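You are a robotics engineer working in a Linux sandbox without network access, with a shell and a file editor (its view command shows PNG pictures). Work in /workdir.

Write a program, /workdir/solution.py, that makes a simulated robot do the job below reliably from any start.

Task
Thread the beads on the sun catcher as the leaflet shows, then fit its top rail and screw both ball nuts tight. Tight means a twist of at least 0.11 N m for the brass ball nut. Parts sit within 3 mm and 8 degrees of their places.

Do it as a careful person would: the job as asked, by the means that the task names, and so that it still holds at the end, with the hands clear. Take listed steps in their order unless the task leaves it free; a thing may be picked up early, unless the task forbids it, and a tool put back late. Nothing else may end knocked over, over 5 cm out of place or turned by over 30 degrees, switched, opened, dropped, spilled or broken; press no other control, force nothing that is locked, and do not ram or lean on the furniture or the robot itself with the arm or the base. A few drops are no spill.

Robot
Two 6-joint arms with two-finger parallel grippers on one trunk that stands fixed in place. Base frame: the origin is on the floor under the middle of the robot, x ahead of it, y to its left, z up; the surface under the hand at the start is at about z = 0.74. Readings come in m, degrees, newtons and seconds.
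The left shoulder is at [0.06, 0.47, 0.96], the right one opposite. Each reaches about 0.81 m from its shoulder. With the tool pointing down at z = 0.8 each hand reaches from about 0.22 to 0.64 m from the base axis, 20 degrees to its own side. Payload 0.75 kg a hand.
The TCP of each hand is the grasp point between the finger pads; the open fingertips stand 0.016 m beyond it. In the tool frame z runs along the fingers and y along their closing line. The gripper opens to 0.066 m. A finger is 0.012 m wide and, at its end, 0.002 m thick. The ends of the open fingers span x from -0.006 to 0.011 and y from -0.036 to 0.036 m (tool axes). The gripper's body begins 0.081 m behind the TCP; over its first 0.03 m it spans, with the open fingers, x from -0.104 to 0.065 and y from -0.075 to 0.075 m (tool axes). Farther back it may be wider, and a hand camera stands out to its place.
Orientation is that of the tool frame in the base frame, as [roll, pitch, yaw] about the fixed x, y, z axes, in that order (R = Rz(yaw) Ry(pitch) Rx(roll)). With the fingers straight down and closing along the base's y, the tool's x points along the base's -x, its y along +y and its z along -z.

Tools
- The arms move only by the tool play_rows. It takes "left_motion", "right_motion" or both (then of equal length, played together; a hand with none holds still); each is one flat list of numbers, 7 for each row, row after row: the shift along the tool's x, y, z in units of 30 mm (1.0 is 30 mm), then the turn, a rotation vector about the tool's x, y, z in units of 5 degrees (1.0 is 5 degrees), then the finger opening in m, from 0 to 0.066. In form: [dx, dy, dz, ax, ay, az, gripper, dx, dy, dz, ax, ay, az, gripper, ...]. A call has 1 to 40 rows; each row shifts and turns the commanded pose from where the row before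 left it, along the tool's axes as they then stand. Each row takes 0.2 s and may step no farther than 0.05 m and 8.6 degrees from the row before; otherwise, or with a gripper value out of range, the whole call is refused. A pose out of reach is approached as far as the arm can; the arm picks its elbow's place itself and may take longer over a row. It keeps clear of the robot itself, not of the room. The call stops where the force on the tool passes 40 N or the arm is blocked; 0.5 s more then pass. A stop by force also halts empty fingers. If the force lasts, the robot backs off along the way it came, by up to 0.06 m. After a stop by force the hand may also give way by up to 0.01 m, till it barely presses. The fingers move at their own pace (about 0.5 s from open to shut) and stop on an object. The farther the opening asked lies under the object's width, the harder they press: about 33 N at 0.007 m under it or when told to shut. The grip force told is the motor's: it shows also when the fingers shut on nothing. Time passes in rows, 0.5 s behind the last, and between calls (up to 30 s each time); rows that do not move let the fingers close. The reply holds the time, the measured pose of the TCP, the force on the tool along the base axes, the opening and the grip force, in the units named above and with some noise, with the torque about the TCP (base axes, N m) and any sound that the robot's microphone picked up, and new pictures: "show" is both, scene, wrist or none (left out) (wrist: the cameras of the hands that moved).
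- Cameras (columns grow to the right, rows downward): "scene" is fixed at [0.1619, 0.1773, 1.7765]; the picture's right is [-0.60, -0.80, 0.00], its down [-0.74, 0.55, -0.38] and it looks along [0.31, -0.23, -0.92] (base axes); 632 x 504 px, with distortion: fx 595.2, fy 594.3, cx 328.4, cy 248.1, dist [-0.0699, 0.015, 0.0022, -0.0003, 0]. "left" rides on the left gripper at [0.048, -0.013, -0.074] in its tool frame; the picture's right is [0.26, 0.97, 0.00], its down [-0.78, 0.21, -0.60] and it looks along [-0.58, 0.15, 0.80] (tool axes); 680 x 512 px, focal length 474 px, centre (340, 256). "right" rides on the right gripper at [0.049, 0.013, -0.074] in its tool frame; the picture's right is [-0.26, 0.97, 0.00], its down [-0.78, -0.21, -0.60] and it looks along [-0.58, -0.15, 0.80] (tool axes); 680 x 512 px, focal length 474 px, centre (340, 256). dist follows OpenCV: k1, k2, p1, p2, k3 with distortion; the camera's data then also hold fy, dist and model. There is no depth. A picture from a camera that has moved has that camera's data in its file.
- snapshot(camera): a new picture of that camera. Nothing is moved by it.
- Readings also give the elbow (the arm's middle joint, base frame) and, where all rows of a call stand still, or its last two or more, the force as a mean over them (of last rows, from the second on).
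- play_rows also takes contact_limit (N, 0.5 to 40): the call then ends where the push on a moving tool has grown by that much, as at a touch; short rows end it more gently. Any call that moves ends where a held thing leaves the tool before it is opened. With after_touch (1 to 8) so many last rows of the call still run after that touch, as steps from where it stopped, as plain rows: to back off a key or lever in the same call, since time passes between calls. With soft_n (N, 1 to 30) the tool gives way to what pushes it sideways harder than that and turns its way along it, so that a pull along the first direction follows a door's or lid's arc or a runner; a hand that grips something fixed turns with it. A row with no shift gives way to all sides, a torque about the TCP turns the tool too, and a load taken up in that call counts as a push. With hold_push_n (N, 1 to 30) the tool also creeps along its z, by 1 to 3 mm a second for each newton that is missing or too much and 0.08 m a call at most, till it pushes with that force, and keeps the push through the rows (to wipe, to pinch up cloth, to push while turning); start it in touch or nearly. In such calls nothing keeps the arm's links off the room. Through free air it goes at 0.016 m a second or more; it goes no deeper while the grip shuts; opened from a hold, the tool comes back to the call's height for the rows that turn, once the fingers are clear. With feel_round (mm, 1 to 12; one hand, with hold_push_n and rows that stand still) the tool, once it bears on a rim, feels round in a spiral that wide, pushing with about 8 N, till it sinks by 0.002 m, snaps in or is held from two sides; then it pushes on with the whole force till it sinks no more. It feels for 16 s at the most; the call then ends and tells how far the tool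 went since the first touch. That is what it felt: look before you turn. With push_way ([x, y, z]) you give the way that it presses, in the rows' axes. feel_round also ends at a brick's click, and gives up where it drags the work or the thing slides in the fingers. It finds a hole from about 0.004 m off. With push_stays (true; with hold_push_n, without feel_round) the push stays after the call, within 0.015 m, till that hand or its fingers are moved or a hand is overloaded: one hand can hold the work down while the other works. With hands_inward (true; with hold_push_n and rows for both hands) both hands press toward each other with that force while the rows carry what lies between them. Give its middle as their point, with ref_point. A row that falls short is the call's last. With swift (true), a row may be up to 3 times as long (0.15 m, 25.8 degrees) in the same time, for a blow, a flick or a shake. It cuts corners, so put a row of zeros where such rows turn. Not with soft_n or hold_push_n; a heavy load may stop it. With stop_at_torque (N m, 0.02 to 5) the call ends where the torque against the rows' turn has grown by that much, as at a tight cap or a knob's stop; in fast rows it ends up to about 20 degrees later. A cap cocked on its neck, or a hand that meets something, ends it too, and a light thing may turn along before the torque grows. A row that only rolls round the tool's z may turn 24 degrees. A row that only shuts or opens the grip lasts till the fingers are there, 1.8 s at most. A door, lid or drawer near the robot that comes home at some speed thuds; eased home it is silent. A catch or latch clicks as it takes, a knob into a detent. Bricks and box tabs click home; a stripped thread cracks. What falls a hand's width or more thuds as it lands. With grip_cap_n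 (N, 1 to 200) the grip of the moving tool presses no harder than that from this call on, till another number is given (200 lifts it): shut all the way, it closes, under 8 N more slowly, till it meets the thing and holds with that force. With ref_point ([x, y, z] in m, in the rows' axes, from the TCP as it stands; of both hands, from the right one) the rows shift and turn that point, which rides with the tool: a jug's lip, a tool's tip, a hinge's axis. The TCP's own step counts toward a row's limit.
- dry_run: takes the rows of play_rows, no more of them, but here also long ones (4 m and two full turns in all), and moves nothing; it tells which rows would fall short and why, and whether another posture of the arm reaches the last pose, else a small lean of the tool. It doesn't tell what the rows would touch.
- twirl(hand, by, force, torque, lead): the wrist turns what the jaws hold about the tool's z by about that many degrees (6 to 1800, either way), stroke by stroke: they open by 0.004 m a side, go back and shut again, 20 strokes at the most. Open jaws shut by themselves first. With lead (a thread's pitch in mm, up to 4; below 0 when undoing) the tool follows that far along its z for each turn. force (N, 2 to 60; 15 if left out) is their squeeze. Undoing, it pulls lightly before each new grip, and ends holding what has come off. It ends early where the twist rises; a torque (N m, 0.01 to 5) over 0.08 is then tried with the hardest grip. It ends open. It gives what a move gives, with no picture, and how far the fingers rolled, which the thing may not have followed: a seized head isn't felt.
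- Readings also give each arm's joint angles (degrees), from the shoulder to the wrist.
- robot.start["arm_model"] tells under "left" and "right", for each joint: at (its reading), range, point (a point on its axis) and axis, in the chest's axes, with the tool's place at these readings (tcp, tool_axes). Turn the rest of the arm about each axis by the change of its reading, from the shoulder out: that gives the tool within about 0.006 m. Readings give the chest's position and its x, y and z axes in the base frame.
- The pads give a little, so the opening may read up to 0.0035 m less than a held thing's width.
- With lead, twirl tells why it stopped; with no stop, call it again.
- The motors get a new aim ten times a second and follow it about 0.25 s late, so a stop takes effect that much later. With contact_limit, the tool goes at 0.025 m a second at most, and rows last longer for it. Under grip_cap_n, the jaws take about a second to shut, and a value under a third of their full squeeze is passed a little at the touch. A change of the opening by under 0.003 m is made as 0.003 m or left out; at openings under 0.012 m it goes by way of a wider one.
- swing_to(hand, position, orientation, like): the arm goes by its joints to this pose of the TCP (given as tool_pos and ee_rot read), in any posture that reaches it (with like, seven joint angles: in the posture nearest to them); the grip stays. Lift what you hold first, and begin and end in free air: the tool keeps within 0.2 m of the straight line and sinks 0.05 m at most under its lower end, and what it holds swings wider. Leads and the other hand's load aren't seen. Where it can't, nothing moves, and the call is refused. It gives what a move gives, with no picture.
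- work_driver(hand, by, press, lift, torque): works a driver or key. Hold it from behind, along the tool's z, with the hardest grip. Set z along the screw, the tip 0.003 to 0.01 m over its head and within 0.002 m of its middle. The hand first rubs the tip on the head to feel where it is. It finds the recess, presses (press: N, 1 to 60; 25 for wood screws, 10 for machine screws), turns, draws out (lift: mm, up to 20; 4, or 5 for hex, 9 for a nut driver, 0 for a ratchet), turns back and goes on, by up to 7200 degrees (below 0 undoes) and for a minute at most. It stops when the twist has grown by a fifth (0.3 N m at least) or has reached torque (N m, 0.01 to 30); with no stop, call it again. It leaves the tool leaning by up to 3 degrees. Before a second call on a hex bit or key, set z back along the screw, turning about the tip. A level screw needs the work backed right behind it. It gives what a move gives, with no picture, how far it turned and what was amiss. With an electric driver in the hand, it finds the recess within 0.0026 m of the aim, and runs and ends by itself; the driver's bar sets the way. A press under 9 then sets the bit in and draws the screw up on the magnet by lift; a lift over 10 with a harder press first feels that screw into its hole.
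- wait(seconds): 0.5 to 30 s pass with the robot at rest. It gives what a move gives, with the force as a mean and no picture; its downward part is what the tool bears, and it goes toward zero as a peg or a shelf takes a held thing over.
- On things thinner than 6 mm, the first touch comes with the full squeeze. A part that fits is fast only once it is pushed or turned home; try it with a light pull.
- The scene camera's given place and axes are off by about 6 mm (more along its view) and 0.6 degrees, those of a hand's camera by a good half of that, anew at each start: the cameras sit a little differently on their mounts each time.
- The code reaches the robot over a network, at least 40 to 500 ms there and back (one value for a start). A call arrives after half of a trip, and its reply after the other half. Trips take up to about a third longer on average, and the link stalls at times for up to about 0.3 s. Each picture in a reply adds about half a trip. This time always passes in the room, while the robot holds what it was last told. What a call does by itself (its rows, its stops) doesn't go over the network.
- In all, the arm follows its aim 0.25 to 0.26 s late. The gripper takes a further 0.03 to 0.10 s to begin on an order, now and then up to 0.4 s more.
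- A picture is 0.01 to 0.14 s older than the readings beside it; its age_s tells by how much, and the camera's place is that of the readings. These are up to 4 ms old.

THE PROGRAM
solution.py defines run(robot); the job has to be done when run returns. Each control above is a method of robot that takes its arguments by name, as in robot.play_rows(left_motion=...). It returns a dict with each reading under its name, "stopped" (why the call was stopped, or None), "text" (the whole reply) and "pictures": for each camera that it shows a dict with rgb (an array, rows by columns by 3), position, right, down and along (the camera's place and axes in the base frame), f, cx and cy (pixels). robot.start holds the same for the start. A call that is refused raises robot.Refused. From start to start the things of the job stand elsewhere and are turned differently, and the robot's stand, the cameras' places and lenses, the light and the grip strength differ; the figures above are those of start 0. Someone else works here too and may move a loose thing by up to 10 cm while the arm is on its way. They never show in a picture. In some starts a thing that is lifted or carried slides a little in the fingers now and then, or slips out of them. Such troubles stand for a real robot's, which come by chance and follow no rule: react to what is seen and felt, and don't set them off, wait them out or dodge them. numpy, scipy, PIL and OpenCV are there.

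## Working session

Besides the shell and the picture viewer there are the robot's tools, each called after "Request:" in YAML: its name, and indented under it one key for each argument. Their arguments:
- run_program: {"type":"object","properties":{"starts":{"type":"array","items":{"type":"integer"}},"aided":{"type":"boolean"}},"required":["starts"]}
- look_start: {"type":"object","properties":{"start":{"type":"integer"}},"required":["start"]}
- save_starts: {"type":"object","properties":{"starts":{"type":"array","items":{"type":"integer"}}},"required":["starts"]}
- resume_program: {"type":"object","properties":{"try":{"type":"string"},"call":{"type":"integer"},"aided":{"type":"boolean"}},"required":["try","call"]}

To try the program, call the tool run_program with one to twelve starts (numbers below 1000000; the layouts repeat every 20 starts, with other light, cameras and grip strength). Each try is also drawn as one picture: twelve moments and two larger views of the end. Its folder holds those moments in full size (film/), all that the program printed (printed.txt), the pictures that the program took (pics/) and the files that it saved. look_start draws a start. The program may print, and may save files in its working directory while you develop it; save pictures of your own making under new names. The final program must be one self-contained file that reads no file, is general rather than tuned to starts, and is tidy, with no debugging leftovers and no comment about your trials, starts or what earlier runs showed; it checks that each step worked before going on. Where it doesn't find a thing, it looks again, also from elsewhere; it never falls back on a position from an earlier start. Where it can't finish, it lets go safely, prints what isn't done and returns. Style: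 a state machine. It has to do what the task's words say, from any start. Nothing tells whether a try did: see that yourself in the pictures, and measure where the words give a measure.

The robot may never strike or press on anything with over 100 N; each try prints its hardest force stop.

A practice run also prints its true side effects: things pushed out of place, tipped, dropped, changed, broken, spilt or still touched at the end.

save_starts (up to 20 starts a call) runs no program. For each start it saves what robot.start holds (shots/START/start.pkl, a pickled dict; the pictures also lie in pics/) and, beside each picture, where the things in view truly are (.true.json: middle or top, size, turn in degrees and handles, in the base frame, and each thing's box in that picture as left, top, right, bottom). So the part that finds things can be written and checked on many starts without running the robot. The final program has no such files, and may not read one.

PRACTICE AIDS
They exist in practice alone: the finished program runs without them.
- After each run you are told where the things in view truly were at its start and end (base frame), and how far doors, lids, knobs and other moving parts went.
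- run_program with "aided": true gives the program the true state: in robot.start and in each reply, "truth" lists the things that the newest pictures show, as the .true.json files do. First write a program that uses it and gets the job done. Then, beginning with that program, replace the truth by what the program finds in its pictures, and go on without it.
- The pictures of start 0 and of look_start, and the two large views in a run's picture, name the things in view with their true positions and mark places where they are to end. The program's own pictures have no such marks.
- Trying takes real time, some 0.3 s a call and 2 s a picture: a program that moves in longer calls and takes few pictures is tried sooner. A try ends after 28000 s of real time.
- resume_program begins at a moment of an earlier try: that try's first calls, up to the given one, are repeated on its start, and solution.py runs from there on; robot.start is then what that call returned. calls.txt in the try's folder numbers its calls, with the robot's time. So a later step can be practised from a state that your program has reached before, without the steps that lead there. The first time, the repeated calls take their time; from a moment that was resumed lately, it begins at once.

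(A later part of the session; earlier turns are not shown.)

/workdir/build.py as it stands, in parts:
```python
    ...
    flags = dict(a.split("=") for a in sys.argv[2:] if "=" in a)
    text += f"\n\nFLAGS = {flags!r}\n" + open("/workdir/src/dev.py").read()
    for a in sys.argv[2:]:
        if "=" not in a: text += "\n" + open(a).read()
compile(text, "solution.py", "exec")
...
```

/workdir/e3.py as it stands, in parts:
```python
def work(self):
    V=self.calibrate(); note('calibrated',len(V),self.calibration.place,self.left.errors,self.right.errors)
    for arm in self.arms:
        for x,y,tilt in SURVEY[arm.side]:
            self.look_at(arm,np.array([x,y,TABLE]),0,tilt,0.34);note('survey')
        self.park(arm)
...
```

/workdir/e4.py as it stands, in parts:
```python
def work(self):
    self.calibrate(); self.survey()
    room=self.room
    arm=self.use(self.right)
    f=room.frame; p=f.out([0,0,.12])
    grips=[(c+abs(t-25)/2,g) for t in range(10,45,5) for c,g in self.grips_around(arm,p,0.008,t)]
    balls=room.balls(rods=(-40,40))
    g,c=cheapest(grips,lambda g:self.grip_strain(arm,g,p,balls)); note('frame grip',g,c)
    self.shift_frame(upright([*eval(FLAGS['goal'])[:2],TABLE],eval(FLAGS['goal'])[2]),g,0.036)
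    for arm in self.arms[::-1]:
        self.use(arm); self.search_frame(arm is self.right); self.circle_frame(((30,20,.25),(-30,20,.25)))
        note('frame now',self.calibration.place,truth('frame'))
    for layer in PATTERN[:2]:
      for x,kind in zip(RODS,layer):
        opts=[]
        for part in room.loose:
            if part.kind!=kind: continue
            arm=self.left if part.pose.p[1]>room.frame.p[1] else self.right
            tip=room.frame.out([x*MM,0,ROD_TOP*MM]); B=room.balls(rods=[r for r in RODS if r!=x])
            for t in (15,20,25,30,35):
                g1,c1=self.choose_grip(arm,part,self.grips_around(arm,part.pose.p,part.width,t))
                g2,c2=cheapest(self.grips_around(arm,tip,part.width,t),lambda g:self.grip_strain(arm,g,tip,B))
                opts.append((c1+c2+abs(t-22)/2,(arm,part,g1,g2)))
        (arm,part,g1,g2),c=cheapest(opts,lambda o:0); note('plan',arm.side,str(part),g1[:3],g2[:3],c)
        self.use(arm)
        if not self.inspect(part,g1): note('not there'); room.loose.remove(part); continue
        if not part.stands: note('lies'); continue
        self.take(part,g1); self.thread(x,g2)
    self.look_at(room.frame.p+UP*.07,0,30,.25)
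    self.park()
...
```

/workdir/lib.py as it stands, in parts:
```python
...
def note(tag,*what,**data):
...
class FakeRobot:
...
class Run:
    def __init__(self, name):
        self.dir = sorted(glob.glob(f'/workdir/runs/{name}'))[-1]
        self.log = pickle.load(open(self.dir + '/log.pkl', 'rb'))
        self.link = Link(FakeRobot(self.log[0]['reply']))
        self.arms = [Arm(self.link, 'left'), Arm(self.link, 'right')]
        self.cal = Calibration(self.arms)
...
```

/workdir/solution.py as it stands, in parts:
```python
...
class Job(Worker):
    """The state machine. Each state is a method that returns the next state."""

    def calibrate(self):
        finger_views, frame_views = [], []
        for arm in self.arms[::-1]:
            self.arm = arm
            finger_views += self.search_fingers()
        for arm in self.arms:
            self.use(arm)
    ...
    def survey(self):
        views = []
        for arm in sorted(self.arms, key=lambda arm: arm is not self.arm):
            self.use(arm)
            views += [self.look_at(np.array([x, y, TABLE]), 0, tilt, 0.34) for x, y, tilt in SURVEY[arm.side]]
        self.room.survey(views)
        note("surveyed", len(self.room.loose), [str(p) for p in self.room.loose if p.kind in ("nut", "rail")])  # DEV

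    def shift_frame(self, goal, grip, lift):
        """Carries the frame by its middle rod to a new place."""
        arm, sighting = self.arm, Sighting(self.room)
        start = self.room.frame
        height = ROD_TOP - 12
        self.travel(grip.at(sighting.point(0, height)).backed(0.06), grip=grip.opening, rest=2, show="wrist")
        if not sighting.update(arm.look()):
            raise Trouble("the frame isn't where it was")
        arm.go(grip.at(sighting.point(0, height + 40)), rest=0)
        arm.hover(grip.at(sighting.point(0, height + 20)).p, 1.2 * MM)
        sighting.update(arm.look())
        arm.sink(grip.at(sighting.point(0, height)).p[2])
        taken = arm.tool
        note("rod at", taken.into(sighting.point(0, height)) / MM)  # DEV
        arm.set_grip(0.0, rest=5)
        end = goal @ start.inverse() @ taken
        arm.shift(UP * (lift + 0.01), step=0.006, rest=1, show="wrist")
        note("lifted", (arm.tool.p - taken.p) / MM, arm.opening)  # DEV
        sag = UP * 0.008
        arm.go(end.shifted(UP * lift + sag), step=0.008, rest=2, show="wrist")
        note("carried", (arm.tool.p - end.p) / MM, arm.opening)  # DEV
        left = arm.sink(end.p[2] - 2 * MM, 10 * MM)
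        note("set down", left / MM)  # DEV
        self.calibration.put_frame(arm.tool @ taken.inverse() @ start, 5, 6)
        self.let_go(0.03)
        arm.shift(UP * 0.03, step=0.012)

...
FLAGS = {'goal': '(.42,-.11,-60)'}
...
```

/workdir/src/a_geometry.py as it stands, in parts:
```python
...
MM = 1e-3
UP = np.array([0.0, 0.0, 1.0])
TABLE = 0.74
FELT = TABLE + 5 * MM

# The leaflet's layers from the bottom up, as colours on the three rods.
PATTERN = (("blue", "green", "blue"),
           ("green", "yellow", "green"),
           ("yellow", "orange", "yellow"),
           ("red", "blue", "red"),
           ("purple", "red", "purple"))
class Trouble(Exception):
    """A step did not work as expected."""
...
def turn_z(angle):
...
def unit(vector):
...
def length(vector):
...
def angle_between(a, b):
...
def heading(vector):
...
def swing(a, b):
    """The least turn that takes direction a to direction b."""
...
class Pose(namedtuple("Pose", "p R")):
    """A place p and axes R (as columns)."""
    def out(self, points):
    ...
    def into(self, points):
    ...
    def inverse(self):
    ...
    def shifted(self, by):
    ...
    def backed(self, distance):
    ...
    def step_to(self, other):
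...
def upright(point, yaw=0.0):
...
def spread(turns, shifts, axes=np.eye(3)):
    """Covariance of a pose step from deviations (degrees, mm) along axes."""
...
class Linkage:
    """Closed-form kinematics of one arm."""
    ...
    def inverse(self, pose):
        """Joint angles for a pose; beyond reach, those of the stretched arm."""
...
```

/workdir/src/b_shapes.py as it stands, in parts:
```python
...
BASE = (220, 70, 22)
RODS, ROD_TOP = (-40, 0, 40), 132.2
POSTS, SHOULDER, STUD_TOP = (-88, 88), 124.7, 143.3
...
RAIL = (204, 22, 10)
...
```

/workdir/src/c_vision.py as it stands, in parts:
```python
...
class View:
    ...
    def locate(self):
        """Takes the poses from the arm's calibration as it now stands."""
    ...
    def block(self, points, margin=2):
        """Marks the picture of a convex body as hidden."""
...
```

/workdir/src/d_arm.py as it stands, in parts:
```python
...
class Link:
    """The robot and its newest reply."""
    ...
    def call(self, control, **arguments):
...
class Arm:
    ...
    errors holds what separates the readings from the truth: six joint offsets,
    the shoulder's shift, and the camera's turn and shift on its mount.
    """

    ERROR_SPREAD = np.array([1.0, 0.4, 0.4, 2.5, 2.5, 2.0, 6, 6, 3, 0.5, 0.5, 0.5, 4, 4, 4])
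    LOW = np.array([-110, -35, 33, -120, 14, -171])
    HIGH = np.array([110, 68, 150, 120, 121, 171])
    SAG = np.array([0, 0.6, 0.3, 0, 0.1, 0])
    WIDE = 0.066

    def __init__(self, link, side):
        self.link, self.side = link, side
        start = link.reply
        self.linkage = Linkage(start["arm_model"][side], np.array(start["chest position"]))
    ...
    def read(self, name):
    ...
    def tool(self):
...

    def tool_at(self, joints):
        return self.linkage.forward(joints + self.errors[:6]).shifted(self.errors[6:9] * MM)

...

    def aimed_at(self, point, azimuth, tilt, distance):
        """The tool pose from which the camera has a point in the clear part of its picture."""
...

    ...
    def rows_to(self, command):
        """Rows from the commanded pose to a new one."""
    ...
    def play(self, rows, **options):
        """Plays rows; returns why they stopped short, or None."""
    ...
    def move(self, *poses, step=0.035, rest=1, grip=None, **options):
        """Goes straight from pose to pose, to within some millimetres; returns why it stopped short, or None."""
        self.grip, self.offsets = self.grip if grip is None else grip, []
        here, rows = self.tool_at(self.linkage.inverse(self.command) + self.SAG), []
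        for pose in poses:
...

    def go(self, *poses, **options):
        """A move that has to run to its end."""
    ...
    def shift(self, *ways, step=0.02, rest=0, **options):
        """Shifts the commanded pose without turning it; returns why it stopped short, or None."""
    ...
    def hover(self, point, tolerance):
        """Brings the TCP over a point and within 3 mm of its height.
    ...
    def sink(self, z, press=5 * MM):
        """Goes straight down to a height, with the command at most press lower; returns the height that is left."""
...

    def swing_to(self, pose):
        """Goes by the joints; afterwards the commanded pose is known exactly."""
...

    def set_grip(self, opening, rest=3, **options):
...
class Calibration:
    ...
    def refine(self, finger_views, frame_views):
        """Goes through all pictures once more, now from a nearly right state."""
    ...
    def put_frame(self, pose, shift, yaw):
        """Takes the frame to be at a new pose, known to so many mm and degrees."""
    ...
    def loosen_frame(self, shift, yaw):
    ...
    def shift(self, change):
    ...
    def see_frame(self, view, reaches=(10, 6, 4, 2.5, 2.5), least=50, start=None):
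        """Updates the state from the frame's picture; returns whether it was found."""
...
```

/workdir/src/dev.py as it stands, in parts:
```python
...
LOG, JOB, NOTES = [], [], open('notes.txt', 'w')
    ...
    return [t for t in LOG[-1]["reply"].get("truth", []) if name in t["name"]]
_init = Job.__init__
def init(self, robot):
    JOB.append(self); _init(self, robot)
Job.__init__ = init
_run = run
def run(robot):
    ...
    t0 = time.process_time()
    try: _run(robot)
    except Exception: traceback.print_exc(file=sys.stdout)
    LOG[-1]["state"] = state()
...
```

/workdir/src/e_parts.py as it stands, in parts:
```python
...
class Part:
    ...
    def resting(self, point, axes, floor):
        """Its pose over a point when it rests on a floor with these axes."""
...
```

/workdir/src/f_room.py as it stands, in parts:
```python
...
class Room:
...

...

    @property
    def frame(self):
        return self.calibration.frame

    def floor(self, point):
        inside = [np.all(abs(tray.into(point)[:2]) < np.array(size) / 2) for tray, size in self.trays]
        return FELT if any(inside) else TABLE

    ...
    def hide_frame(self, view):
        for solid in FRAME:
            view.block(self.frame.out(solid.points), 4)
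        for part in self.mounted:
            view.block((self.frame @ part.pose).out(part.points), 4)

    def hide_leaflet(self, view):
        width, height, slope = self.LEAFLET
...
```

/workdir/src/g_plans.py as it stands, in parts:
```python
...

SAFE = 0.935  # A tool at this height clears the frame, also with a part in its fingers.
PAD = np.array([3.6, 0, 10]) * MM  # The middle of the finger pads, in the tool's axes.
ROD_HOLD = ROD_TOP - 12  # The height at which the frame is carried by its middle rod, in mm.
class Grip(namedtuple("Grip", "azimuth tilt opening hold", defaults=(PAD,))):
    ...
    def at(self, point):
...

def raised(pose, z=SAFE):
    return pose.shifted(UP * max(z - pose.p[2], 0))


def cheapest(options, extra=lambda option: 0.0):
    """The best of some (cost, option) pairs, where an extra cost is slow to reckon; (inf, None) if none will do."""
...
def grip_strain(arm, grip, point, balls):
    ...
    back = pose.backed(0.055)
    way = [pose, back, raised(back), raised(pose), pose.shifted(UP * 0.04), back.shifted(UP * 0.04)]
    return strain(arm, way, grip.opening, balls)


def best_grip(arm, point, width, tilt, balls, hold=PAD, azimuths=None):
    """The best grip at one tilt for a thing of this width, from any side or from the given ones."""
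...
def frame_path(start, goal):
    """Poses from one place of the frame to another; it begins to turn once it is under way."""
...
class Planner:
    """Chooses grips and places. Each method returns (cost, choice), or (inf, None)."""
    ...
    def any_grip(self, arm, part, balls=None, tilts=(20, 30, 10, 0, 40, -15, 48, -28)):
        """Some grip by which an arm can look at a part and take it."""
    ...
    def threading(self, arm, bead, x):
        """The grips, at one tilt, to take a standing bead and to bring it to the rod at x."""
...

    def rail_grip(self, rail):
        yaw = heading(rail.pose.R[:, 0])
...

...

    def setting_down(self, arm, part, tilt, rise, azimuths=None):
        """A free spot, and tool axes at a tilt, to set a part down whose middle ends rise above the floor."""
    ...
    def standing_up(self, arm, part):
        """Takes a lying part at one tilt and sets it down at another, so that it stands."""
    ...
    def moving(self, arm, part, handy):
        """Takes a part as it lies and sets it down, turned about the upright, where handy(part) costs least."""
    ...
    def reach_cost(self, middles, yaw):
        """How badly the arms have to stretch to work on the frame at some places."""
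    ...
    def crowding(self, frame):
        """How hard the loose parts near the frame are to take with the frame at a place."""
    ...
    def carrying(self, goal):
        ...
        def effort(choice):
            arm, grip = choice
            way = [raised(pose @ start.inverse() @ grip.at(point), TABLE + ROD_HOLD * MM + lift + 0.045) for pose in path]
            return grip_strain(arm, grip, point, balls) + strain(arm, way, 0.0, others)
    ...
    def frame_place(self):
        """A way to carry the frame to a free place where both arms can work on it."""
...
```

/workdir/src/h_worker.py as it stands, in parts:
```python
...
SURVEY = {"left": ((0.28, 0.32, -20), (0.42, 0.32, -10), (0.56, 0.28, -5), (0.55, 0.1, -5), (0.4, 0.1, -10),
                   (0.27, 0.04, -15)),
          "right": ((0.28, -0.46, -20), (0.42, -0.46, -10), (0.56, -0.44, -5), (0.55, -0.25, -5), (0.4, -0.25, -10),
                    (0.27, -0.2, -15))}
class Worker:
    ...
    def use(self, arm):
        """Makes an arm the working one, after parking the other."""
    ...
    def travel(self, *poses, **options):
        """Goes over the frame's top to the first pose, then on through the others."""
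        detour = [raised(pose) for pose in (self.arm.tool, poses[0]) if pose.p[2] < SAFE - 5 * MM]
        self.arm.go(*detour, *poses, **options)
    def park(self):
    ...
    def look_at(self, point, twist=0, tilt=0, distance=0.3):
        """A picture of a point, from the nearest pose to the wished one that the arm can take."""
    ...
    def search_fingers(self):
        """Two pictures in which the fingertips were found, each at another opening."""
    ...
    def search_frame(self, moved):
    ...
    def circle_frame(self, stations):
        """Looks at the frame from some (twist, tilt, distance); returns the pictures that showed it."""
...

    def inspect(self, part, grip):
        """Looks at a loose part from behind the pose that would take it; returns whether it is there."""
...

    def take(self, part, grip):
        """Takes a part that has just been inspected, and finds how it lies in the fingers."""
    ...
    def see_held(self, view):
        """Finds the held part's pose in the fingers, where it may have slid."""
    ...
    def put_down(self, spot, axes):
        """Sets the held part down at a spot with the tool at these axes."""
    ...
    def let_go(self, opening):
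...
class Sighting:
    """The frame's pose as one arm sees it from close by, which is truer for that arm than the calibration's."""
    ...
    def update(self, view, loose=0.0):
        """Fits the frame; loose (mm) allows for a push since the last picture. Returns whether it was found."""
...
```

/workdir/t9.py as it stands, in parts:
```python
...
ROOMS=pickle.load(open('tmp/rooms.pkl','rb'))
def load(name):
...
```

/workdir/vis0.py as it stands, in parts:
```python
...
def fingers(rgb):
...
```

```bash
cd /workdir; python - <<'E'
s=open('src/a_geometry.py').read()
s=s.replace("""FELT = TABLE + 5 * MM
""","""FELT = TABLE + 5 * MM
SAFE = 0.935  # A tool at this height clears the frame, also with a part in its fingers.
""")
open('src/a_geometry.py','w').write(s)

s=open('src/b_shapes.py').read()
s+='''
# The leaflet's stages. Each step puts a part's middle at x and z of the frame, in mm.
Step = namedtuple("Step", "kind x z")
BEAD, NUT = 19.8, 25.3
STAGES = ([[Step(colour, x, BASE[2] + BEAD * (layer + 0.5)) for x, colour in zip(RODS, colours)]
           for layer, colours in enumerate(PATTERN)]
          + [[Step("rail", 0, SHOULDER + RAIL[2] / 2)], [Step("nut", x, SHOULDER + RAIL[2] + NUT / 2) for x in POSTS]])
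'''
open('src/b_shapes.py','w').write(s)

s=open('src/d_arm.py').read()
s=s.replace("""    WIDE = 0.066
""","""    WIDE = 0.066
    REACH = 0.585
""")
s=s.replace("""    def aimed_at(self""","""    def above(self, pose):
        \"\"\"A pose raised to the safe height, and drawn in a little where the arm wouldn't reach it.\"\"\"
        pose = pose.shifted(UP * max(SAFE - pose.p[2], 0))
        wrist = pose.backed(Linkage.HAND).p - self.linkage.shoulder - self.errors[6:9] * MM
        excess = length(wrist[:2]) - np.sqrt(self.REACH ** 2 - wrist[2] ** 2)
        return pose.shifted(-unit(wrist * [1, 1, 0]) * np.clip(excess, 0, 0.04))

    def aimed_at(self""")
s=s.replace("""    def swing_to(self, pose):""","""    def rise_to(self, z):
        \"\"\"Goes straight up or down under a load, which the soft joints take up only bit by bit.\"\"\"
        for _ in range(10):
            miss = z - self.tool.p[2]
            if abs(miss) < 2 * MM or self.shift(UP * np.clip(miss + np.sign(miss) * 2 * MM, -0.02, 0.02), step=0.005):
                break

    def twist(self, turns):
        \"\"\"Turns the commanded pose about the TCP by a vector in the base's axes.\"\"\"
        return self.play(self.rows_to(Pose(self.command.p, turn(turns) @ self.command.R)))

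    def swing_to(self, pose):""")
open('src/d_arm.py','w').write(s)

s=open('src/g_plans.py').read()
s=s.replace("""SAFE = 0.935  # A tool at this height clears the frame, also with a part in its fingers.
""","")
s=s.replace("""def raised(pose, z=SAFE):
    return pose.shifted(UP * max(z - pose.p[2], 0))


""","")
s=s.replace("[pose, back, raised(back), raised(pose), pose","[pose, back, arm.above(back), arm.above(pose), pose")
s=s.replace("""way = [raised(pose @ start.inverse() @ grip.at(point), TABLE + ROD_HOLD * MM + lift + 0.045) for pose in path]""",
"""way = [(pose @ start.inverse() @ grip.at(point)).shifted(UP * (lift + 0.035)) for pose in path]""")
a=s.index("    def rail_grip"); b=s.index("    def setting_down")
s=s[:a]+'''    def railing(self, arm, rail):
        """The grips, at one tilt, to take the rail by its middle and to bring it over the frame."""
        frame, hold = self.room.frame, np.array([3.6, 0, 12.3]) * MM
        balls, options = self.room.balls(rail), []
        for tilt in (0, 10, -10, 20, -20):
            (cost, grip), (more, over_frame) = (
                best_grip(arm, point, rail.width, tilt, near, hold, heading(pose.R[:, 0]) + np.array([0, 180]))
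                for point, pose, near in ((rail.pose.p, rail.pose, balls),
                                          (frame.out([0, 0, STUD_TOP * MM]), frame, self.room.balls(rail, rods=()))))
            options.append((cost + more + abs(tilt), (grip, over_frame)))
        return cheapest(options)

    def screwing(self, arm, nut, x):
        """Upright grips with the nut on the tool's axis, so that rolling the tool turns it."""
        hold, top = np.array([0, 0, 8.2]) * MM, self.room.frame.out([x * MM, 0, (STUD_TOP + NUT / 2) * MM])
        cost, grip = best_grip(arm, nut.pose.p, nut.width, 0, self.room.balls(nut), hold)
        more, over_stud = best_grip(arm, top, nut.width, 0, self.room.balls(nut), hold)
        return cheapest([(cost + more, (grip, over_stud))])

    def mounting(self, arm, part, step):
        """The grips to take a standing part and to bring it to its place."""
        if part.kind == "rail":
            return self.railing(arm, part)
        return (self.screwing if part.kind == "nut" else self.threading)(arm, part, step.x)

'''+s[b:]
open('src/g_plans.py','w').write(s)

s=open('src/h_worker.py').read()
s=s.replace("detour = [raised(pose) for pose","detour = [self.arm.above(pose) for pose")
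open('src/h_worker.py','w').write(s)
E
cat > src/i_job.py <<'E'


# --------------------------------------------------------------------- job

class Job(Worker):
    """The state machine. Each state is a method that returns the next state."""

    PATIENCE = 8  # So many setbacks in a row, and the job is given up.

    def __init__(self, robot):
        super().__init__(robot)
        self.todo = [list(stage) for stage in STAGES]
        self.step = self.part = self.grip = None
        self.setbacks = 0

    def work(self, state=None):
        state = state or self.calibrate
        while state:
            note("state", state.__name__, checkpoint(self, state))  # DEV
            try:
                state = state()
            except Trouble as trouble:
                note("TROUBLE", trouble)  # DEV
                print(f"Setback: {trouble}.")
                self.setbacks += 1
                state = self.recover
            if self.setbacks > self.PATIENCE:
                state = self.finish()

    def calibrate(self):
        finger_views, frame_views = [], []
        for arm in self.arms[::-1]:
            self.arm = arm
            finger_views += self.search_fingers()
        for arm in self.arms:
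            self.use(arm)
            frame_views.append(self.search_frame(moved=not frame_views))
            frame_views += self.circle_frame(((35, 5, 0.27), (40, 30, 0.25), (0, 35, 0.36), (-40, 30, 0.25),
                                              (-35, 5, 0.27), (0, -10, 0.36), (0, 15, 0.22)))
        self.calibration.refine(finger_views, frame_views)
        note("calibrated", len(frame_views), self.calibration.place, self.left.errors, self.right.errors)  # DEV
        return self.survey

    def survey(self):
        views = []
        for arm in sorted(self.arms, key=lambda arm: arm is not self.arm):
            self.use(arm)
            views += [self.look_at(np.array([x, y, TABLE]), 0, tilt, 0.34) for x, y, tilt in SURVEY[arm.side]]
        self.room.survey(views)
        note("surveyed", len(self.room.loose), [str(p) for p in self.room.loose if p.kind in ("nut", "rail")])  # DEV
        return self.place_frame

    def place_frame(self):
        """Brings the empty frame to where both arms can work on it."""
        frame = self.room.frame
        now = self.planner.reach_cost(frame.p, heading(frame.R[:, 0]))[0] + self.planner.crowding(frame)
        if self.room.mounted or now < 40:
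            return self.choose
        cost, carry = self.planner.frame_place()
        note("frame plan", now, cost, carry and (carry.arm.side, carry.grip[:3], carry.goal.p, heading(carry.goal.R[:, 0]), carry.lift))  # DEV
        if cost + 20 > now or not carry:
            return self.choose
        self.use(carry.arm)
        self.carry_frame(carry.goal, carry.grip, carry.lift)
        self.search_frame(moved=True)
        self.circle_frame(((35, 25, 0.25), (-35, 25, 0.25)))
        note("frame now", self.calibration.place)  # DEV
        return self.choose

    def choose(self):
        """Picks a step of the stage that is due, and the part and the arm for it."""
        self.todo = [stage for stage in self.todo if stage]
        if not self.todo:
            return self.finish
        options = [(10 * (arm is not self.arm) + 300 * length(part.pose.p - arm.home.p), (step, part, arm))
                   for step in self.todo[0] for part in self.room.loose if part.kind == step.kind
                   for arm in ([self.right] if part.kind in ("nut", "rail") else self.arms)]
        if not options:
            raise Trouble(f"no {self.todo[0][0].kind} part is to be seen")
        _, (self.step, self.part, arm) = cheapest(
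            options, lambda option: np.clip(self.planner.mounting(*option[::-1])[0] - 30, 0, 300))
        note("chosen", self.step, arm.side, self.part.pose.p)  # DEV
        self.use(arm)
        return self.fetch

    def fetch(self):
        """Looks at the part, and takes it if it stands so that it can be mounted."""
        arm, part = self.arm, self.part
        _, grips = self.planner.mounting(arm, part, self.step)
        self.inspect(part, grips[0] if grips else self.planner.any_grip(arm, part)[1])
        if part.kind != self.step.kind:
            return self.choose
        cost, grips = self.planner.mounting(arm, part, self.step)
        note("mounting", cost, grips and [grip[:3] for grip in grips])  # DEV
        if not grips or not part.stands:
            return self.regrasp
        self.take(part, grips[0])
        self.grip = grips[1]
        return {"rail": self.fit_rail, "nut": self.screw_nut}.get(part.kind, self.thread)

    def regrasp(self):
        """Stands a lying part up, or moves a part to where it is easier to get at."""
        arm, part, planner = self.arm, self.part, self.planner
        self.setbacks += 0.5
        cost, turn = (np.inf, None) if part.stands else planner.standing_up(arm, part)
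        if not turn:
            cost, turn = planner.moving(arm, part, lambda part: planner.mounting(arm, part, self.step) if part.stands
                                        else planner.standing_up(arm, part))
        note("regrasp", cost, turn and (turn.grip[:3], turn.spot, heading(-turn.axes[:, 0]), angle_between(-turn.axes[:, 2], UP)))  # DEV
        if not turn:
            raise Trouble(f"the {part} can't be got at")
        self.inspect(part, turn.grip)
        self.take(part, turn.grip)
        self.put_down(turn.spot, turn.axes)
        return self.fetch

    def thread(self):
        """Puts the held bead over its rod's tip and lets it slide down."""
        arm, bead, sighting = self.arm, self.held, Sighting(self.room)
        self.slip_on(sighting, ROD_TOP, BEAD, 11)
        self.let_go(bead.width + 10 * MM)
        arm.shift(UP * 0.03, step=0.015)
        return self.check

    def slip_on(self, sighting, top, height, depth):
        """Lowers the held part, of this height, by depth onto the rod or stud with this top (all in mm)."""
        arm, part, x = self.arm, self.held, self.step.x

        def mouth():
            return part.pose.out([0, 0, -height / 2 * MM])

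        def tool_over(gap):
            axes = swing(self.grip.axes @ part.pose.axis, UP) @ self.grip.axes
            return Pose(sighting.point(x, top + gap) - axes @ mouth(), axes)

        def look(loose=0.0):
            view = arm.look()
            self.see_held(view)
            if not sighting.update(view, loose):
                raise Trouble("the frame isn't where it was")

        self.travel(tool_over(26).backed(0.05), rest=2, show="wrist")
        look()
        arm.go(tool_over(26), rest=0)
        for _ in range(8):
            arm.hover(sighting.point(x, top + 6) - arm.tool.R @ mouth(), 0.8 * MM)
            look()
            miss = arm.tool.out(mouth()) - sighting.point(x, top)
            note("over", miss / MM @ turn_z(self.grip.azimuth), "lean", angle_between(arm.tool.R @ part.pose.axis, UP))  # DEV
            if length(miss[:2]) > 1.1 * MM:
                continue
            left = arm.sink(arm.tool.p[2] - miss[2] - depth * MM, 3 * MM)
            look(1.0)
            tip = (arm.tool @ part.pose).into(sighting.point(x, top))
            note("in", left / MM, tip / MM)  # DEV
            if length(tip[:2]) < 3 * MM and tip[2] > (0.45 * depth - height / 2) * MM:
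                return
            arm.shift(UP * 0.03, step=0.012)
        raise Trouble(f"the {part} doesn't go on")

    def fit_rail(self):
        """Lowers the held rail over both studs, down to the posts' shoulders."""
        arm, rail, sighting = self.arm, self.held, Sighting(self.room)
        way_round = turn_z(180 * ((self.grip.axes @ rail.pose.R[:, 0]) @ sighting.pose.R[:, 0] < 0))

        def tool_over(gap):
            return sighting.pose @ Pose(UP * (STUD_TOP + gap + RAIL[2] / 2) * MM, way_round) @ rail.pose.inverse()

        def ends():
            return sighting.pose.into((arm.tool @ rail.pose).out([[x * MM, 0, -RAIL[2] / 2 * MM] for x in POSTS])) / MM

        def look(loose=0.0):
            view = arm.look()
            self.see_held(view)
            return sighting.update(view, loose)

        for _ in range(4):
            for side in (1, -1):
                self.travel(tool_over(30).shifted(sighting.pose.R[:, 1] * side * 0.04), rest=2, show="wrist")
                if not look():
                    raise Trouble("the frame isn't where it was")
            arm.go(tool_over(26), rest=0)
            for _ in range(10):
                arm.hover(tool_over(6).p, 0.7 * MM)
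                misses = length(abs(ends()[:, :2]) - [POSTS[1], 0])
                note("over", ends().ravel(), misses)  # DEV
                if misses.max() < 1.0:
                    break
                arm.twist(arm.tool.step_to(tool_over(6))[:3])
            look()
            left = arm.sink(tool_over(SHOULDER - STUD_TOP).p[2], 4 * MM)
            look(1.0)
            note("down", left / MM, ends().ravel())  # DEV
            if ends()[:, 2].max() < SHOULDER + 5:
                self.let_go(rail.width + 12 * MM)
                arm.shift(UP * 0.04, step=0.012)
                return self.check
            arm.shift(UP * 0.035, step=0.008)
        raise Trouble("the rail doesn't go on")

    def screw_nut(self):
        arm, nut, sighting = self.arm, self.held, Sighting(self.room)
        self.slip_on(sighting, STUD_TOP, NUT, 2)
        for _ in range(4):
            reply = self.link.call("twirl", hand=arm.side, by=1440, force=15, torque=0.18, lead=1)
            note("twirl", reply["text"], (arm.tool.p - sighting.point(self.step.x, self.step.z)) / MM)  # DEV
            arm.command, arm.grip, self.held = arm.reading, arm.opening, None
            arm.look()
            if reply["stopped"]:
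                break
        self.let_go(nut.width + 12 * MM)
        arm.shift(UP * 0.04, step=0.012)
        return self.check

    def check(self):
        """Looks whether the part sits in its place."""
        part, step = self.part, self.step
        part.pose = upright([step.x * MM, 0, step.z * MM])
        self.room.mounted.append(part)
        self.calibration.loosen_frame(1, 0.5)
        view = self.look_at(self.room.frame.out([0, 0, 0.5 * (step.z + 70) * MM]), 0, 15, 0.24)
        blocked = view.blocked.copy()
        self.room.hide_mounted(view)
        found = self.calibration.see_frame(view)
        view.blocked = blocked
        fit, _ = part.fit([view], self.room.frame @ part.pose, spread(2, (0.7, 0.7, 2)), (6, 4, 2.5, 2.5))
        note("check", found, self.calibration.place, (self.room.frame @ part.pose).step_to(fit.pose), fit.found, fit.expected, pose=fit.pose, kind=part.kind)  # DEV
        self.todo[0].remove(step)
        self.setbacks = 0
        return self.choose

    def recover(self):
        """Frees the hand, and finds the frame and the loose parts anew."""
        arm = self.arm
        arm.shift(UP * 0.03, step=0.01)
        if self.held and arm.opening > self.held.width - 7 * MM:
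            tilt = angle_between(-arm.tool.axis, UP) * np.sign(-arm.tool.R[2, 0])
            _, place = self.planner.setting_down(arm, self.held, tilt, 0.01)
            self.put_down(*place)
        self.held = None
        self.search_frame(moved=True)
        self.circle_frame(((35, 25, 0.25), (-35, 25, 0.25)))
        return self.survey

    def finish(self):
        """Takes the hands away and tells what isn't done."""
        self.park()
        missing = [f"{step.kind} at {step.x} mm" for stage in self.todo for step in stage]
        print("Not done: " + ", ".join(missing) if missing else "The sun catcher is assembled.")


def run(robot):
    Job(robot).work()
E
python - <<'E'
s=open('/workdir/src/h_worker.py').read()
a=s.index("    def inspect("); b=s.index("    def take(")
s=s[:a]+'''    def carry_frame(self, goal, grip, lift):
        """Carries the frame by its middle rod to a new place."""
        arm, sighting = self.arm, Sighting(self.room)

        def look():
            if not sighting.update(arm.look()):
                raise Trouble("the frame isn't where it was")

        self.travel(grip.at(sighting.point(0, ROD_HOLD)).backed(0.06), grip=grip.opening, rest=2, show="wrist")
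        look()
        arm.go(grip.at(sighting.point(0, ROD_HOLD + 40)), rest=0)
        arm.hover(grip.at(sighting.point(0, ROD_HOLD + 20)).p, 1.2 * MM)
        look()
        arm.sink(grip.at(sighting.point(0, ROD_HOLD)).p[2])
        start, taken = sighting.pose, arm.tool
        note("rod at", taken.into(sighting.point(0, ROD_HOLD)) / MM)  # DEV
        arm.set_grip(0.0, rest=5)
        arm.rise_to(taken.p[2] + lift)
        note("lifted", (arm.tool.p - taken.p) / MM, arm.opening)  # DEV
        for pose in frame_path(start, goal):
            aim = (pose @ start.inverse() @ taken).shifted(UP * lift)
            arm.move(aim.shifted(arm.aim.p - arm.tool.p), step=0.008, rest=0)
            note("carried", (arm.tool.p - aim.p) / MM)  # DEV
        arm.shift((aim.p - arm.tool.p) * [1, 1, 0], step=0.005)
        arm.rise_to(taken.p[2] + MM)
        arm.shift(-UP * 6 * MM, step=0.003)
        note("set down", (arm.tool.p - aim.p + UP * lift) / MM, (arm.aim.p - arm.tool.p) / MM)  # DEV
        self.calibration.put_frame(arm.tool @ taken.inverse() @ start, 5, 6)
        self.let_go(0.03)
        arm.shift(UP * 0.03, step=0.012)

    def inspect(self, part, grip):
        """Finds a loose part from behind the pose that would take it."""
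        if grip:
            self.travel(grip.at(part.pose.p).backed(0.055), grip=max(grip.opening, 0.045), rest=2, show="wrist")
        view = self.arm.look() if grip else self.look_at(part.pose.p, distance=0.22)
        self.room.hide_frame(view)
        if not part.locate(view, self.room.floor(part.pose.p)):
            raise Trouble(f"the {part} isn't where it was")
        self.room.loose = [other for other in self.room.loose
                           if other is part or length(other.pose.p - part.pose.p) > 15 * MM]

'''+s[b:]
open('/workdir/src/h_worker.py','w').write(s)
s=open('/workdir/src/d_arm.py').read()
s=s.replace("""    def tool_at(self, joints):""","""    @property
    def aim(self):
        \"\"\"Where the tool should come to rest, unloaded, under the present command.\"\"\"
        return self.tool_at(self.linkage.inverse(self.command) + self.SAG)

    def tool_at(self, joints):""")
s=s.replace("here, rows = self.tool_at(self.linkage.inverse(self.command) + self.SAG), []","here, rows = self.aim, []")
open('/workdir/src/d_arm.py','w').write(s)
s=open('/workdir/src/f_room.py').read()
s=s.replace("""            view.block(self.frame.out(solid.points), 4)
        for part in self.mounted:""","""            view.block(self.frame.out(solid.points), 4)
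        self.hide_mounted(view)

    def hide_mounted(self, view):
        for part in self.mounted:""")
open('/workdir/src/f_room.py','w').write(s)

# dev: checkpoints + resume
s=open('/workdir/src/dev.py').read()
s=s.replace("_init = Job.__init__","""CKPT = {}
def dumps(x):
    import io
    class P(pickle.Pickler):
        def persistent_id(self, o):
            if o is JOB[0].link: return "link"
            if isinstance(o, type) and globals().get(o.__name__) is o and o.__module__ == Pose.__module__: return o.__name__
    f = io.BytesIO(); P(f).dump(x); return f.getvalue()
def loads(b, link):
    import io
    class U(pickle.Unpickler):
        def persistent_load(self, k): return link if k == "link" else globals()[k]
    return U(io.BytesIO(b)).load()
def checkpoint(job, state):
    n = len(LOG) - 1 + int(FLAGS.get("call", 0))
    CKPT.setdefault(n, (state.__name__, dumps(job.__dict__), dumps(LOG[0]["reply"])))
    pickle.dump(CKPT, open("ckpt.pkl", "wb"))
    return n
_init = Job.__init__""")
s=s.replace("""    try: _run(robot)
""","""    try:
        if "RESUME" in globals():
            job = Job.__new__(Job); JOB.append(job); link = Link(robot)
            job.__dict__.update(loads(RESUME[1], link))
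            for part in job.room.loose + job.room.mounted: part.__init__(part.kind, part.pose)
            LOG[0]["first"] = loads(RESUME[2], link)
            job.work(getattr(job, FLAGS.get("state", RESUME[0])))
        else: _run(robot)
""")
s=s.replace('dumps(LOG[0]["reply"])','dumps(LOG[0].get("first", LOG[0]["reply"]))')
s=s.replace("""    JOB.append(self); _init(self, robot)
""","""    JOB.append(self); _init(self, robot)
    if "layers" in FLAGS: self.todo = self.todo[:int(FLAGS["layers"])] + self.todo[5:]
""")
open('/workdir/src/dev.py','w').write(s)
s=open('/workdir/build.py').read()
s=s.replace("""    for a in sys.argv[2:]:
""","""    if "resume" in flags:
        import pickle
        text += f"\\nRESUME = {pickle.load(open('/workdir/runs/' + flags['resume'] + '/ckpt.pkl', 'rb'))[int(flags['call'])]!r}\\n"
    for a in sys.argv[2:]:
""")
open('/workdir/build.py','w').write(s)
s=open('/workdir/lib.py').read()
s=s.replace("self.link = Link(FakeRobot(self.log[0]['reply']))","self.link = Link(FakeRobot(self.log[0].get('first', self.log[0]['reply'])))")
open('/workdir/lib.py','w').write(s)
E
cat > t10.py <<'E'
from t9 import *
for name in ROOMS:
    R,room=load(name); P=Planner(room,R.arms)
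    for p in room.loose: p.pose=p.resting(p.pose.p,p.pose.R,room.floor(p.pose.p))
    t0=time.time(); c,k=P.frame_place(); t1=time.time()-t0
    if not k: print(name,'NO PLACE'); continue
    now=P.reach_cost(room.frame.p,heading(room.frame.R[:,0]))[0]+P.crowding(room.frame)
    was=R.cal.place.copy(); R.cal.put_frame(k.goal,1,1)
    t0=time.time()
    worst=sorted((round(min(min(P.threading(a,p,x)[0] for x in (RODS if 0 else (0,))) for a in R.arms),0),p.kind) for p in room.loose if p.kind not in('nut','rail'))[-2:]
    t2=time.time()-t0
    room.loose=[p for p in room.loose if p.kind in('nut','rail')]
    rail=[P.railing(R.arms[1],p) for p in room.loose if p.kind=='rail'][0]
    nuts=[np.round(P.screwing(R.arms[1],p,x)[0]) for p,x in zip([p for p in room.loose if p.kind=='nut'],POSTS)]
    print(name[9:],was.round(),'->',R.cal.place.round(),k.arm.side,k.grip.tilt,k.lift,'now %.0f cost %.0f reach %.0f'%(now,c,P.reach_cost(k.goal.p,heading(k.goal.R[:,0]))[0]),'%.1fs'%t1,[(float(a),b) for a,b in worst],'%.1fs'%t2,'rail',np.round(rail[0]),rail[1] and rail[1][0].tilt,np.array(nuts))
E
time python t10.py; python build.py dev layers=1
```

```text
0 [581. -68. -93.] -> [ 345. -100.  -88.] right 35 0.042 now inf cost 121 reach 50 1.0s [(25.0, 'green'), (30.0, 'blue')] 3.6s rail 24.0 0 [3. 0.]
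1 [512. -48.  54.] -> [380. -60. -36.] right 35 0.014 now inf cost 111 reach 21 11.2s [(18.0, 'yellow'), (inf, 'yellow')] 2.8s rail 32.0 0 [ 0. inf]
3 [408. -85.  38.] -> [345. -65. -32.] right 20 0.014 now inf cost 29 reach 0 3.5s [(17.0, 'purple'), (22.0, 'yellow')] 3.3s rail 32.0 0 [7. 0.]
4 [442.  12. -31.] -> [ 295. -100.  -91.] left 25 0.042 now inf cost 97 reach 6 0.3s [(17.0, 'green'), (43.0, 'purple')] 2.8s rail 20.0 0 [0. 4.]
6 [464. -11.  16.] -> [420. -55. -39.] right 25 0.014 now inf cost 188 reach 97 6.5s [(16.0, 'red'), (17.0, 'orange')] 3.2s rail inf None [inf inf]
7 [398. -75. -25.] -> [340. -50. -30.] right 20 0.014 now 89 cost 18 reach 4 5.0s [(46.0, 'green'), (65.0, 'green')] 2.8s rail 32.0 0 [0. 2.]
9 [ 483. -111.    5.] -> [380. -65. -40.] right 20 0.014 now inf cost 54 reach 21 0.8s [(15.0, 'green'), (inf, 'purple')] 2.5s rail 33.0 0 [ 0. 27.]
2 [ 443. -149.   59.] -> [ 325. -130.   89.] right 20 0.014 now inf cost 87 reach 55 1.0s [(42.0, 'yellow'), (inf, 'green')] 3.4s rail 24.0 0 [0. 0.]
5 [380. -98.  18.] -> [345. -65. -32.] right 20 0.014 now inf cost 20 reach 0 0.7s [(13.0, 'red'), (13.0, 'yellow')] 2.2s rail 32.0 0 [7. 0.]
8 [371. -50.  11.] -> [335. -80.  -9.] right 20 0.014 now inf cost 34 reach 8 5.5s [(13.0, 'red'), (14.0, 'purple')] 2.3s rail 26.0 0 [ 0. 62.]
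10 [369.  -4.  -6.] -> [325. -65. -16.] left 20 0.014 now inf cost 21 reach 3 3.3s [(17.0, 'purple'), (79.0, 'yellow')] 2.4s rail 28.0 0 [ 0. inf]
11 [486. -40.   2.] -> [345. -95. -88.] right 25 0.014 now inf cost 111 reach 51 0.9s [(17.0, 'purple'), (22.0, 'blue')] 2.3s rail 23.0 0 [inf  4.]
12 [528. -27.  81.] -> [305. -85.  91.] right 30 0.042 now inf cost 69 reach 19 1.2s [(14.0, 'red'), (17.0, 'purple')] 2.0s rail 22.0 0 [16.  1.]
13 [470.   9. -86.] -> [335. -50. -36.] right 30 0.014 now inf cost 55 reach 2 4.5s [(40.0, 'green'), (72.0, 'red')] 3.6s rail 31.0 0 [ 0. 12.]
14 [395. -60.  32.] -> [275. -95.  92.] right 20 0.014 now inf cost 26 reach 1 1.5s [(25.0, 'green'), (35.0, 'purple')] 2.7s rail 21.0 0 [0. 2.]
15 [ 529. -107.  -19.] -> [350. -95. -89.] right 25 0.014 now inf cost 118 reach 60 0.6s [(35.0, 'blue'), (36.0, 'green')] 2.9s rail 23.0 0 [inf  8.]
16 [ 486. -150.  -15.] -> [ 350. -105.  -90.] right 20 0.014 now inf cost 118 reach 59 0.5s [(21.0, 'purple'), (22.0, 'blue')] 2.4s rail 26.0 0 [12.  0.]
17 [401. -86.  32.] -> [345. -65. -33.] right 20 0.014 now inf cost 28 reach 0 1.8s [(30.0, 'red'), (49.0, 'yellow')] 2.4s rail 32.0 0 [0. 6.]
18 [467. -67.  86.] -> [275. -95.  91.] right 20 0.014 now inf cost 16 reach 1 0.2s [(27.0, 'green'), (60.0, 'purple')] 2.8s rail 21.0 0 [0. 3.]
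1845 lines
real	1m49.686s
user	1m49.291s
sys	0m0.559s
```

Request:
run_program:
  starts: [0]
  aided: true

```text
start 0: the program crashed; ended at 1000 s after 410 calls; force stops 0; side effects: sc frame is still touched; sc rail is still touched; picture: runs/016_start0/film.png
truly, at the start (base frame, m): sun catcher frame middle [0.582, -0.07, 0.812], turned -94.0 degrees; big blue round bead middle [0.572, 0.186, 0.755], turned 157.0 degrees; big green bicone bead middle [0.449, 0.019, 0.75], turned -25.0 degrees; big yellow round bead middle [0.455, -0.215, 0.75], turned 106.0 degrees; big red barrel bead middle [0.544, -0.284, 0.755], turned 140.0 degrees; big purple bicone bead middle [0.421, 0.113, 0.75], turned -84.0 degrees; big green bicone bead middle [0.416, -0.409, 0.755], turned -36.0 degrees; big yellow round bead middle [0.416, 0.268, 0.75], turned -57.0 degrees; big orange round bead middle [0.522, -0.349, 0.755], turned -44.0 degrees; big blue round bead middle [0.52, 0.137, 0.755], turned 141.0 degrees; big red barrel bead middle [0.544, -0.206, 0.75], turned -89.0 degrees; big blue round bead middle [0.47, 0.156, 0.755], turned 36.0 degrees; big green bicone bead middle [0.456, 0.328, 0.75], turned 50.0 degrees; big yellow round bead middle [0.54, 0.073, 0.75], turned 1.0 degrees; big red barrel bead middle [0.488, 0.28, 0.755], turned -90.0 degrees; big purple bicone bead middle [0.473, -0.442, 0.755], turned -26.0 degrees
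truly, at the end (base frame, m): sun catcher frame middle [0.245, -0.091, 0.787], turned -82.0 degrees; big blue round bead middle [0.272, -0.052, 0.755], turned 122.0 degrees; big green bicone bead middle [0.449, 0.019, 0.75], turned -25.0 degrees; big yellow round bead middle [0.455, -0.215, 0.75], turned 106.0 degrees; big red barrel bead middle [0.544, -0.284, 0.755], turned 140.0 degrees; big purple bicone bead middle [0.421, 0.113, 0.75], turned -84.0 degrees; big green bicone bead middle [0.278, -0.091, 0.763], turned 79.0 degrees; big yellow round bead middle [0.416, 0.268, 0.75], turned -57.0 degrees; big orange round bead middle [0.522, -0.349, 0.755], turned -44.0 degrees; big blue round bead middle [0.283, -0.129, 0.771], turned 109.0 degrees; big red barrel bead middle [0.544, -0.206, 0.75], turned -89.0 degrees; big blue round bead middle [0.47, 0.156, 0.755], turned 36.0 degrees; big green bicone bead middle [0.456, 0.328, 0.75], turned 50.0 degrees; big yellow round bead middle [0.54, 0.073, 0.75], turned 1.0 degrees; big red barrel bead middle [0.488, 0.28, 0.755], turned -90.0 degrees; big purple bicone bead middle [0.473, -0.442, 0.755], turned -26.0 degrees
Setback: the frame isn't where it was.
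Setback: the frame isn't where it was.
Setback: the nut can't be got at.
Setback: the frame isn't to be seen.
Setback: the frame isn't to be seen.
Setback: the frame isn't to be seen.
Setback: the frame isn't to be seen.
Setback: the frame isn't to be seen.
Setback: the frame isn't to be seen.
Setback: the frame isn't to be seen.
Not done: nut at -88 mm
cpu 27 calls 411
Traceback (most recent call last):
  File "solution.py", line 1845, in run
    pickle.dump(plain(LOG), open("log.pkl", "wb"))
    ~~~~~~~~~~~^^^^^^^^^^^^^^^^^^^^^^^^^^^^^^^^^^^
_pickle.PicklingError: Can't pickle <class '<run_path>.Trouble'>: import of module '<run_path>' failed
```

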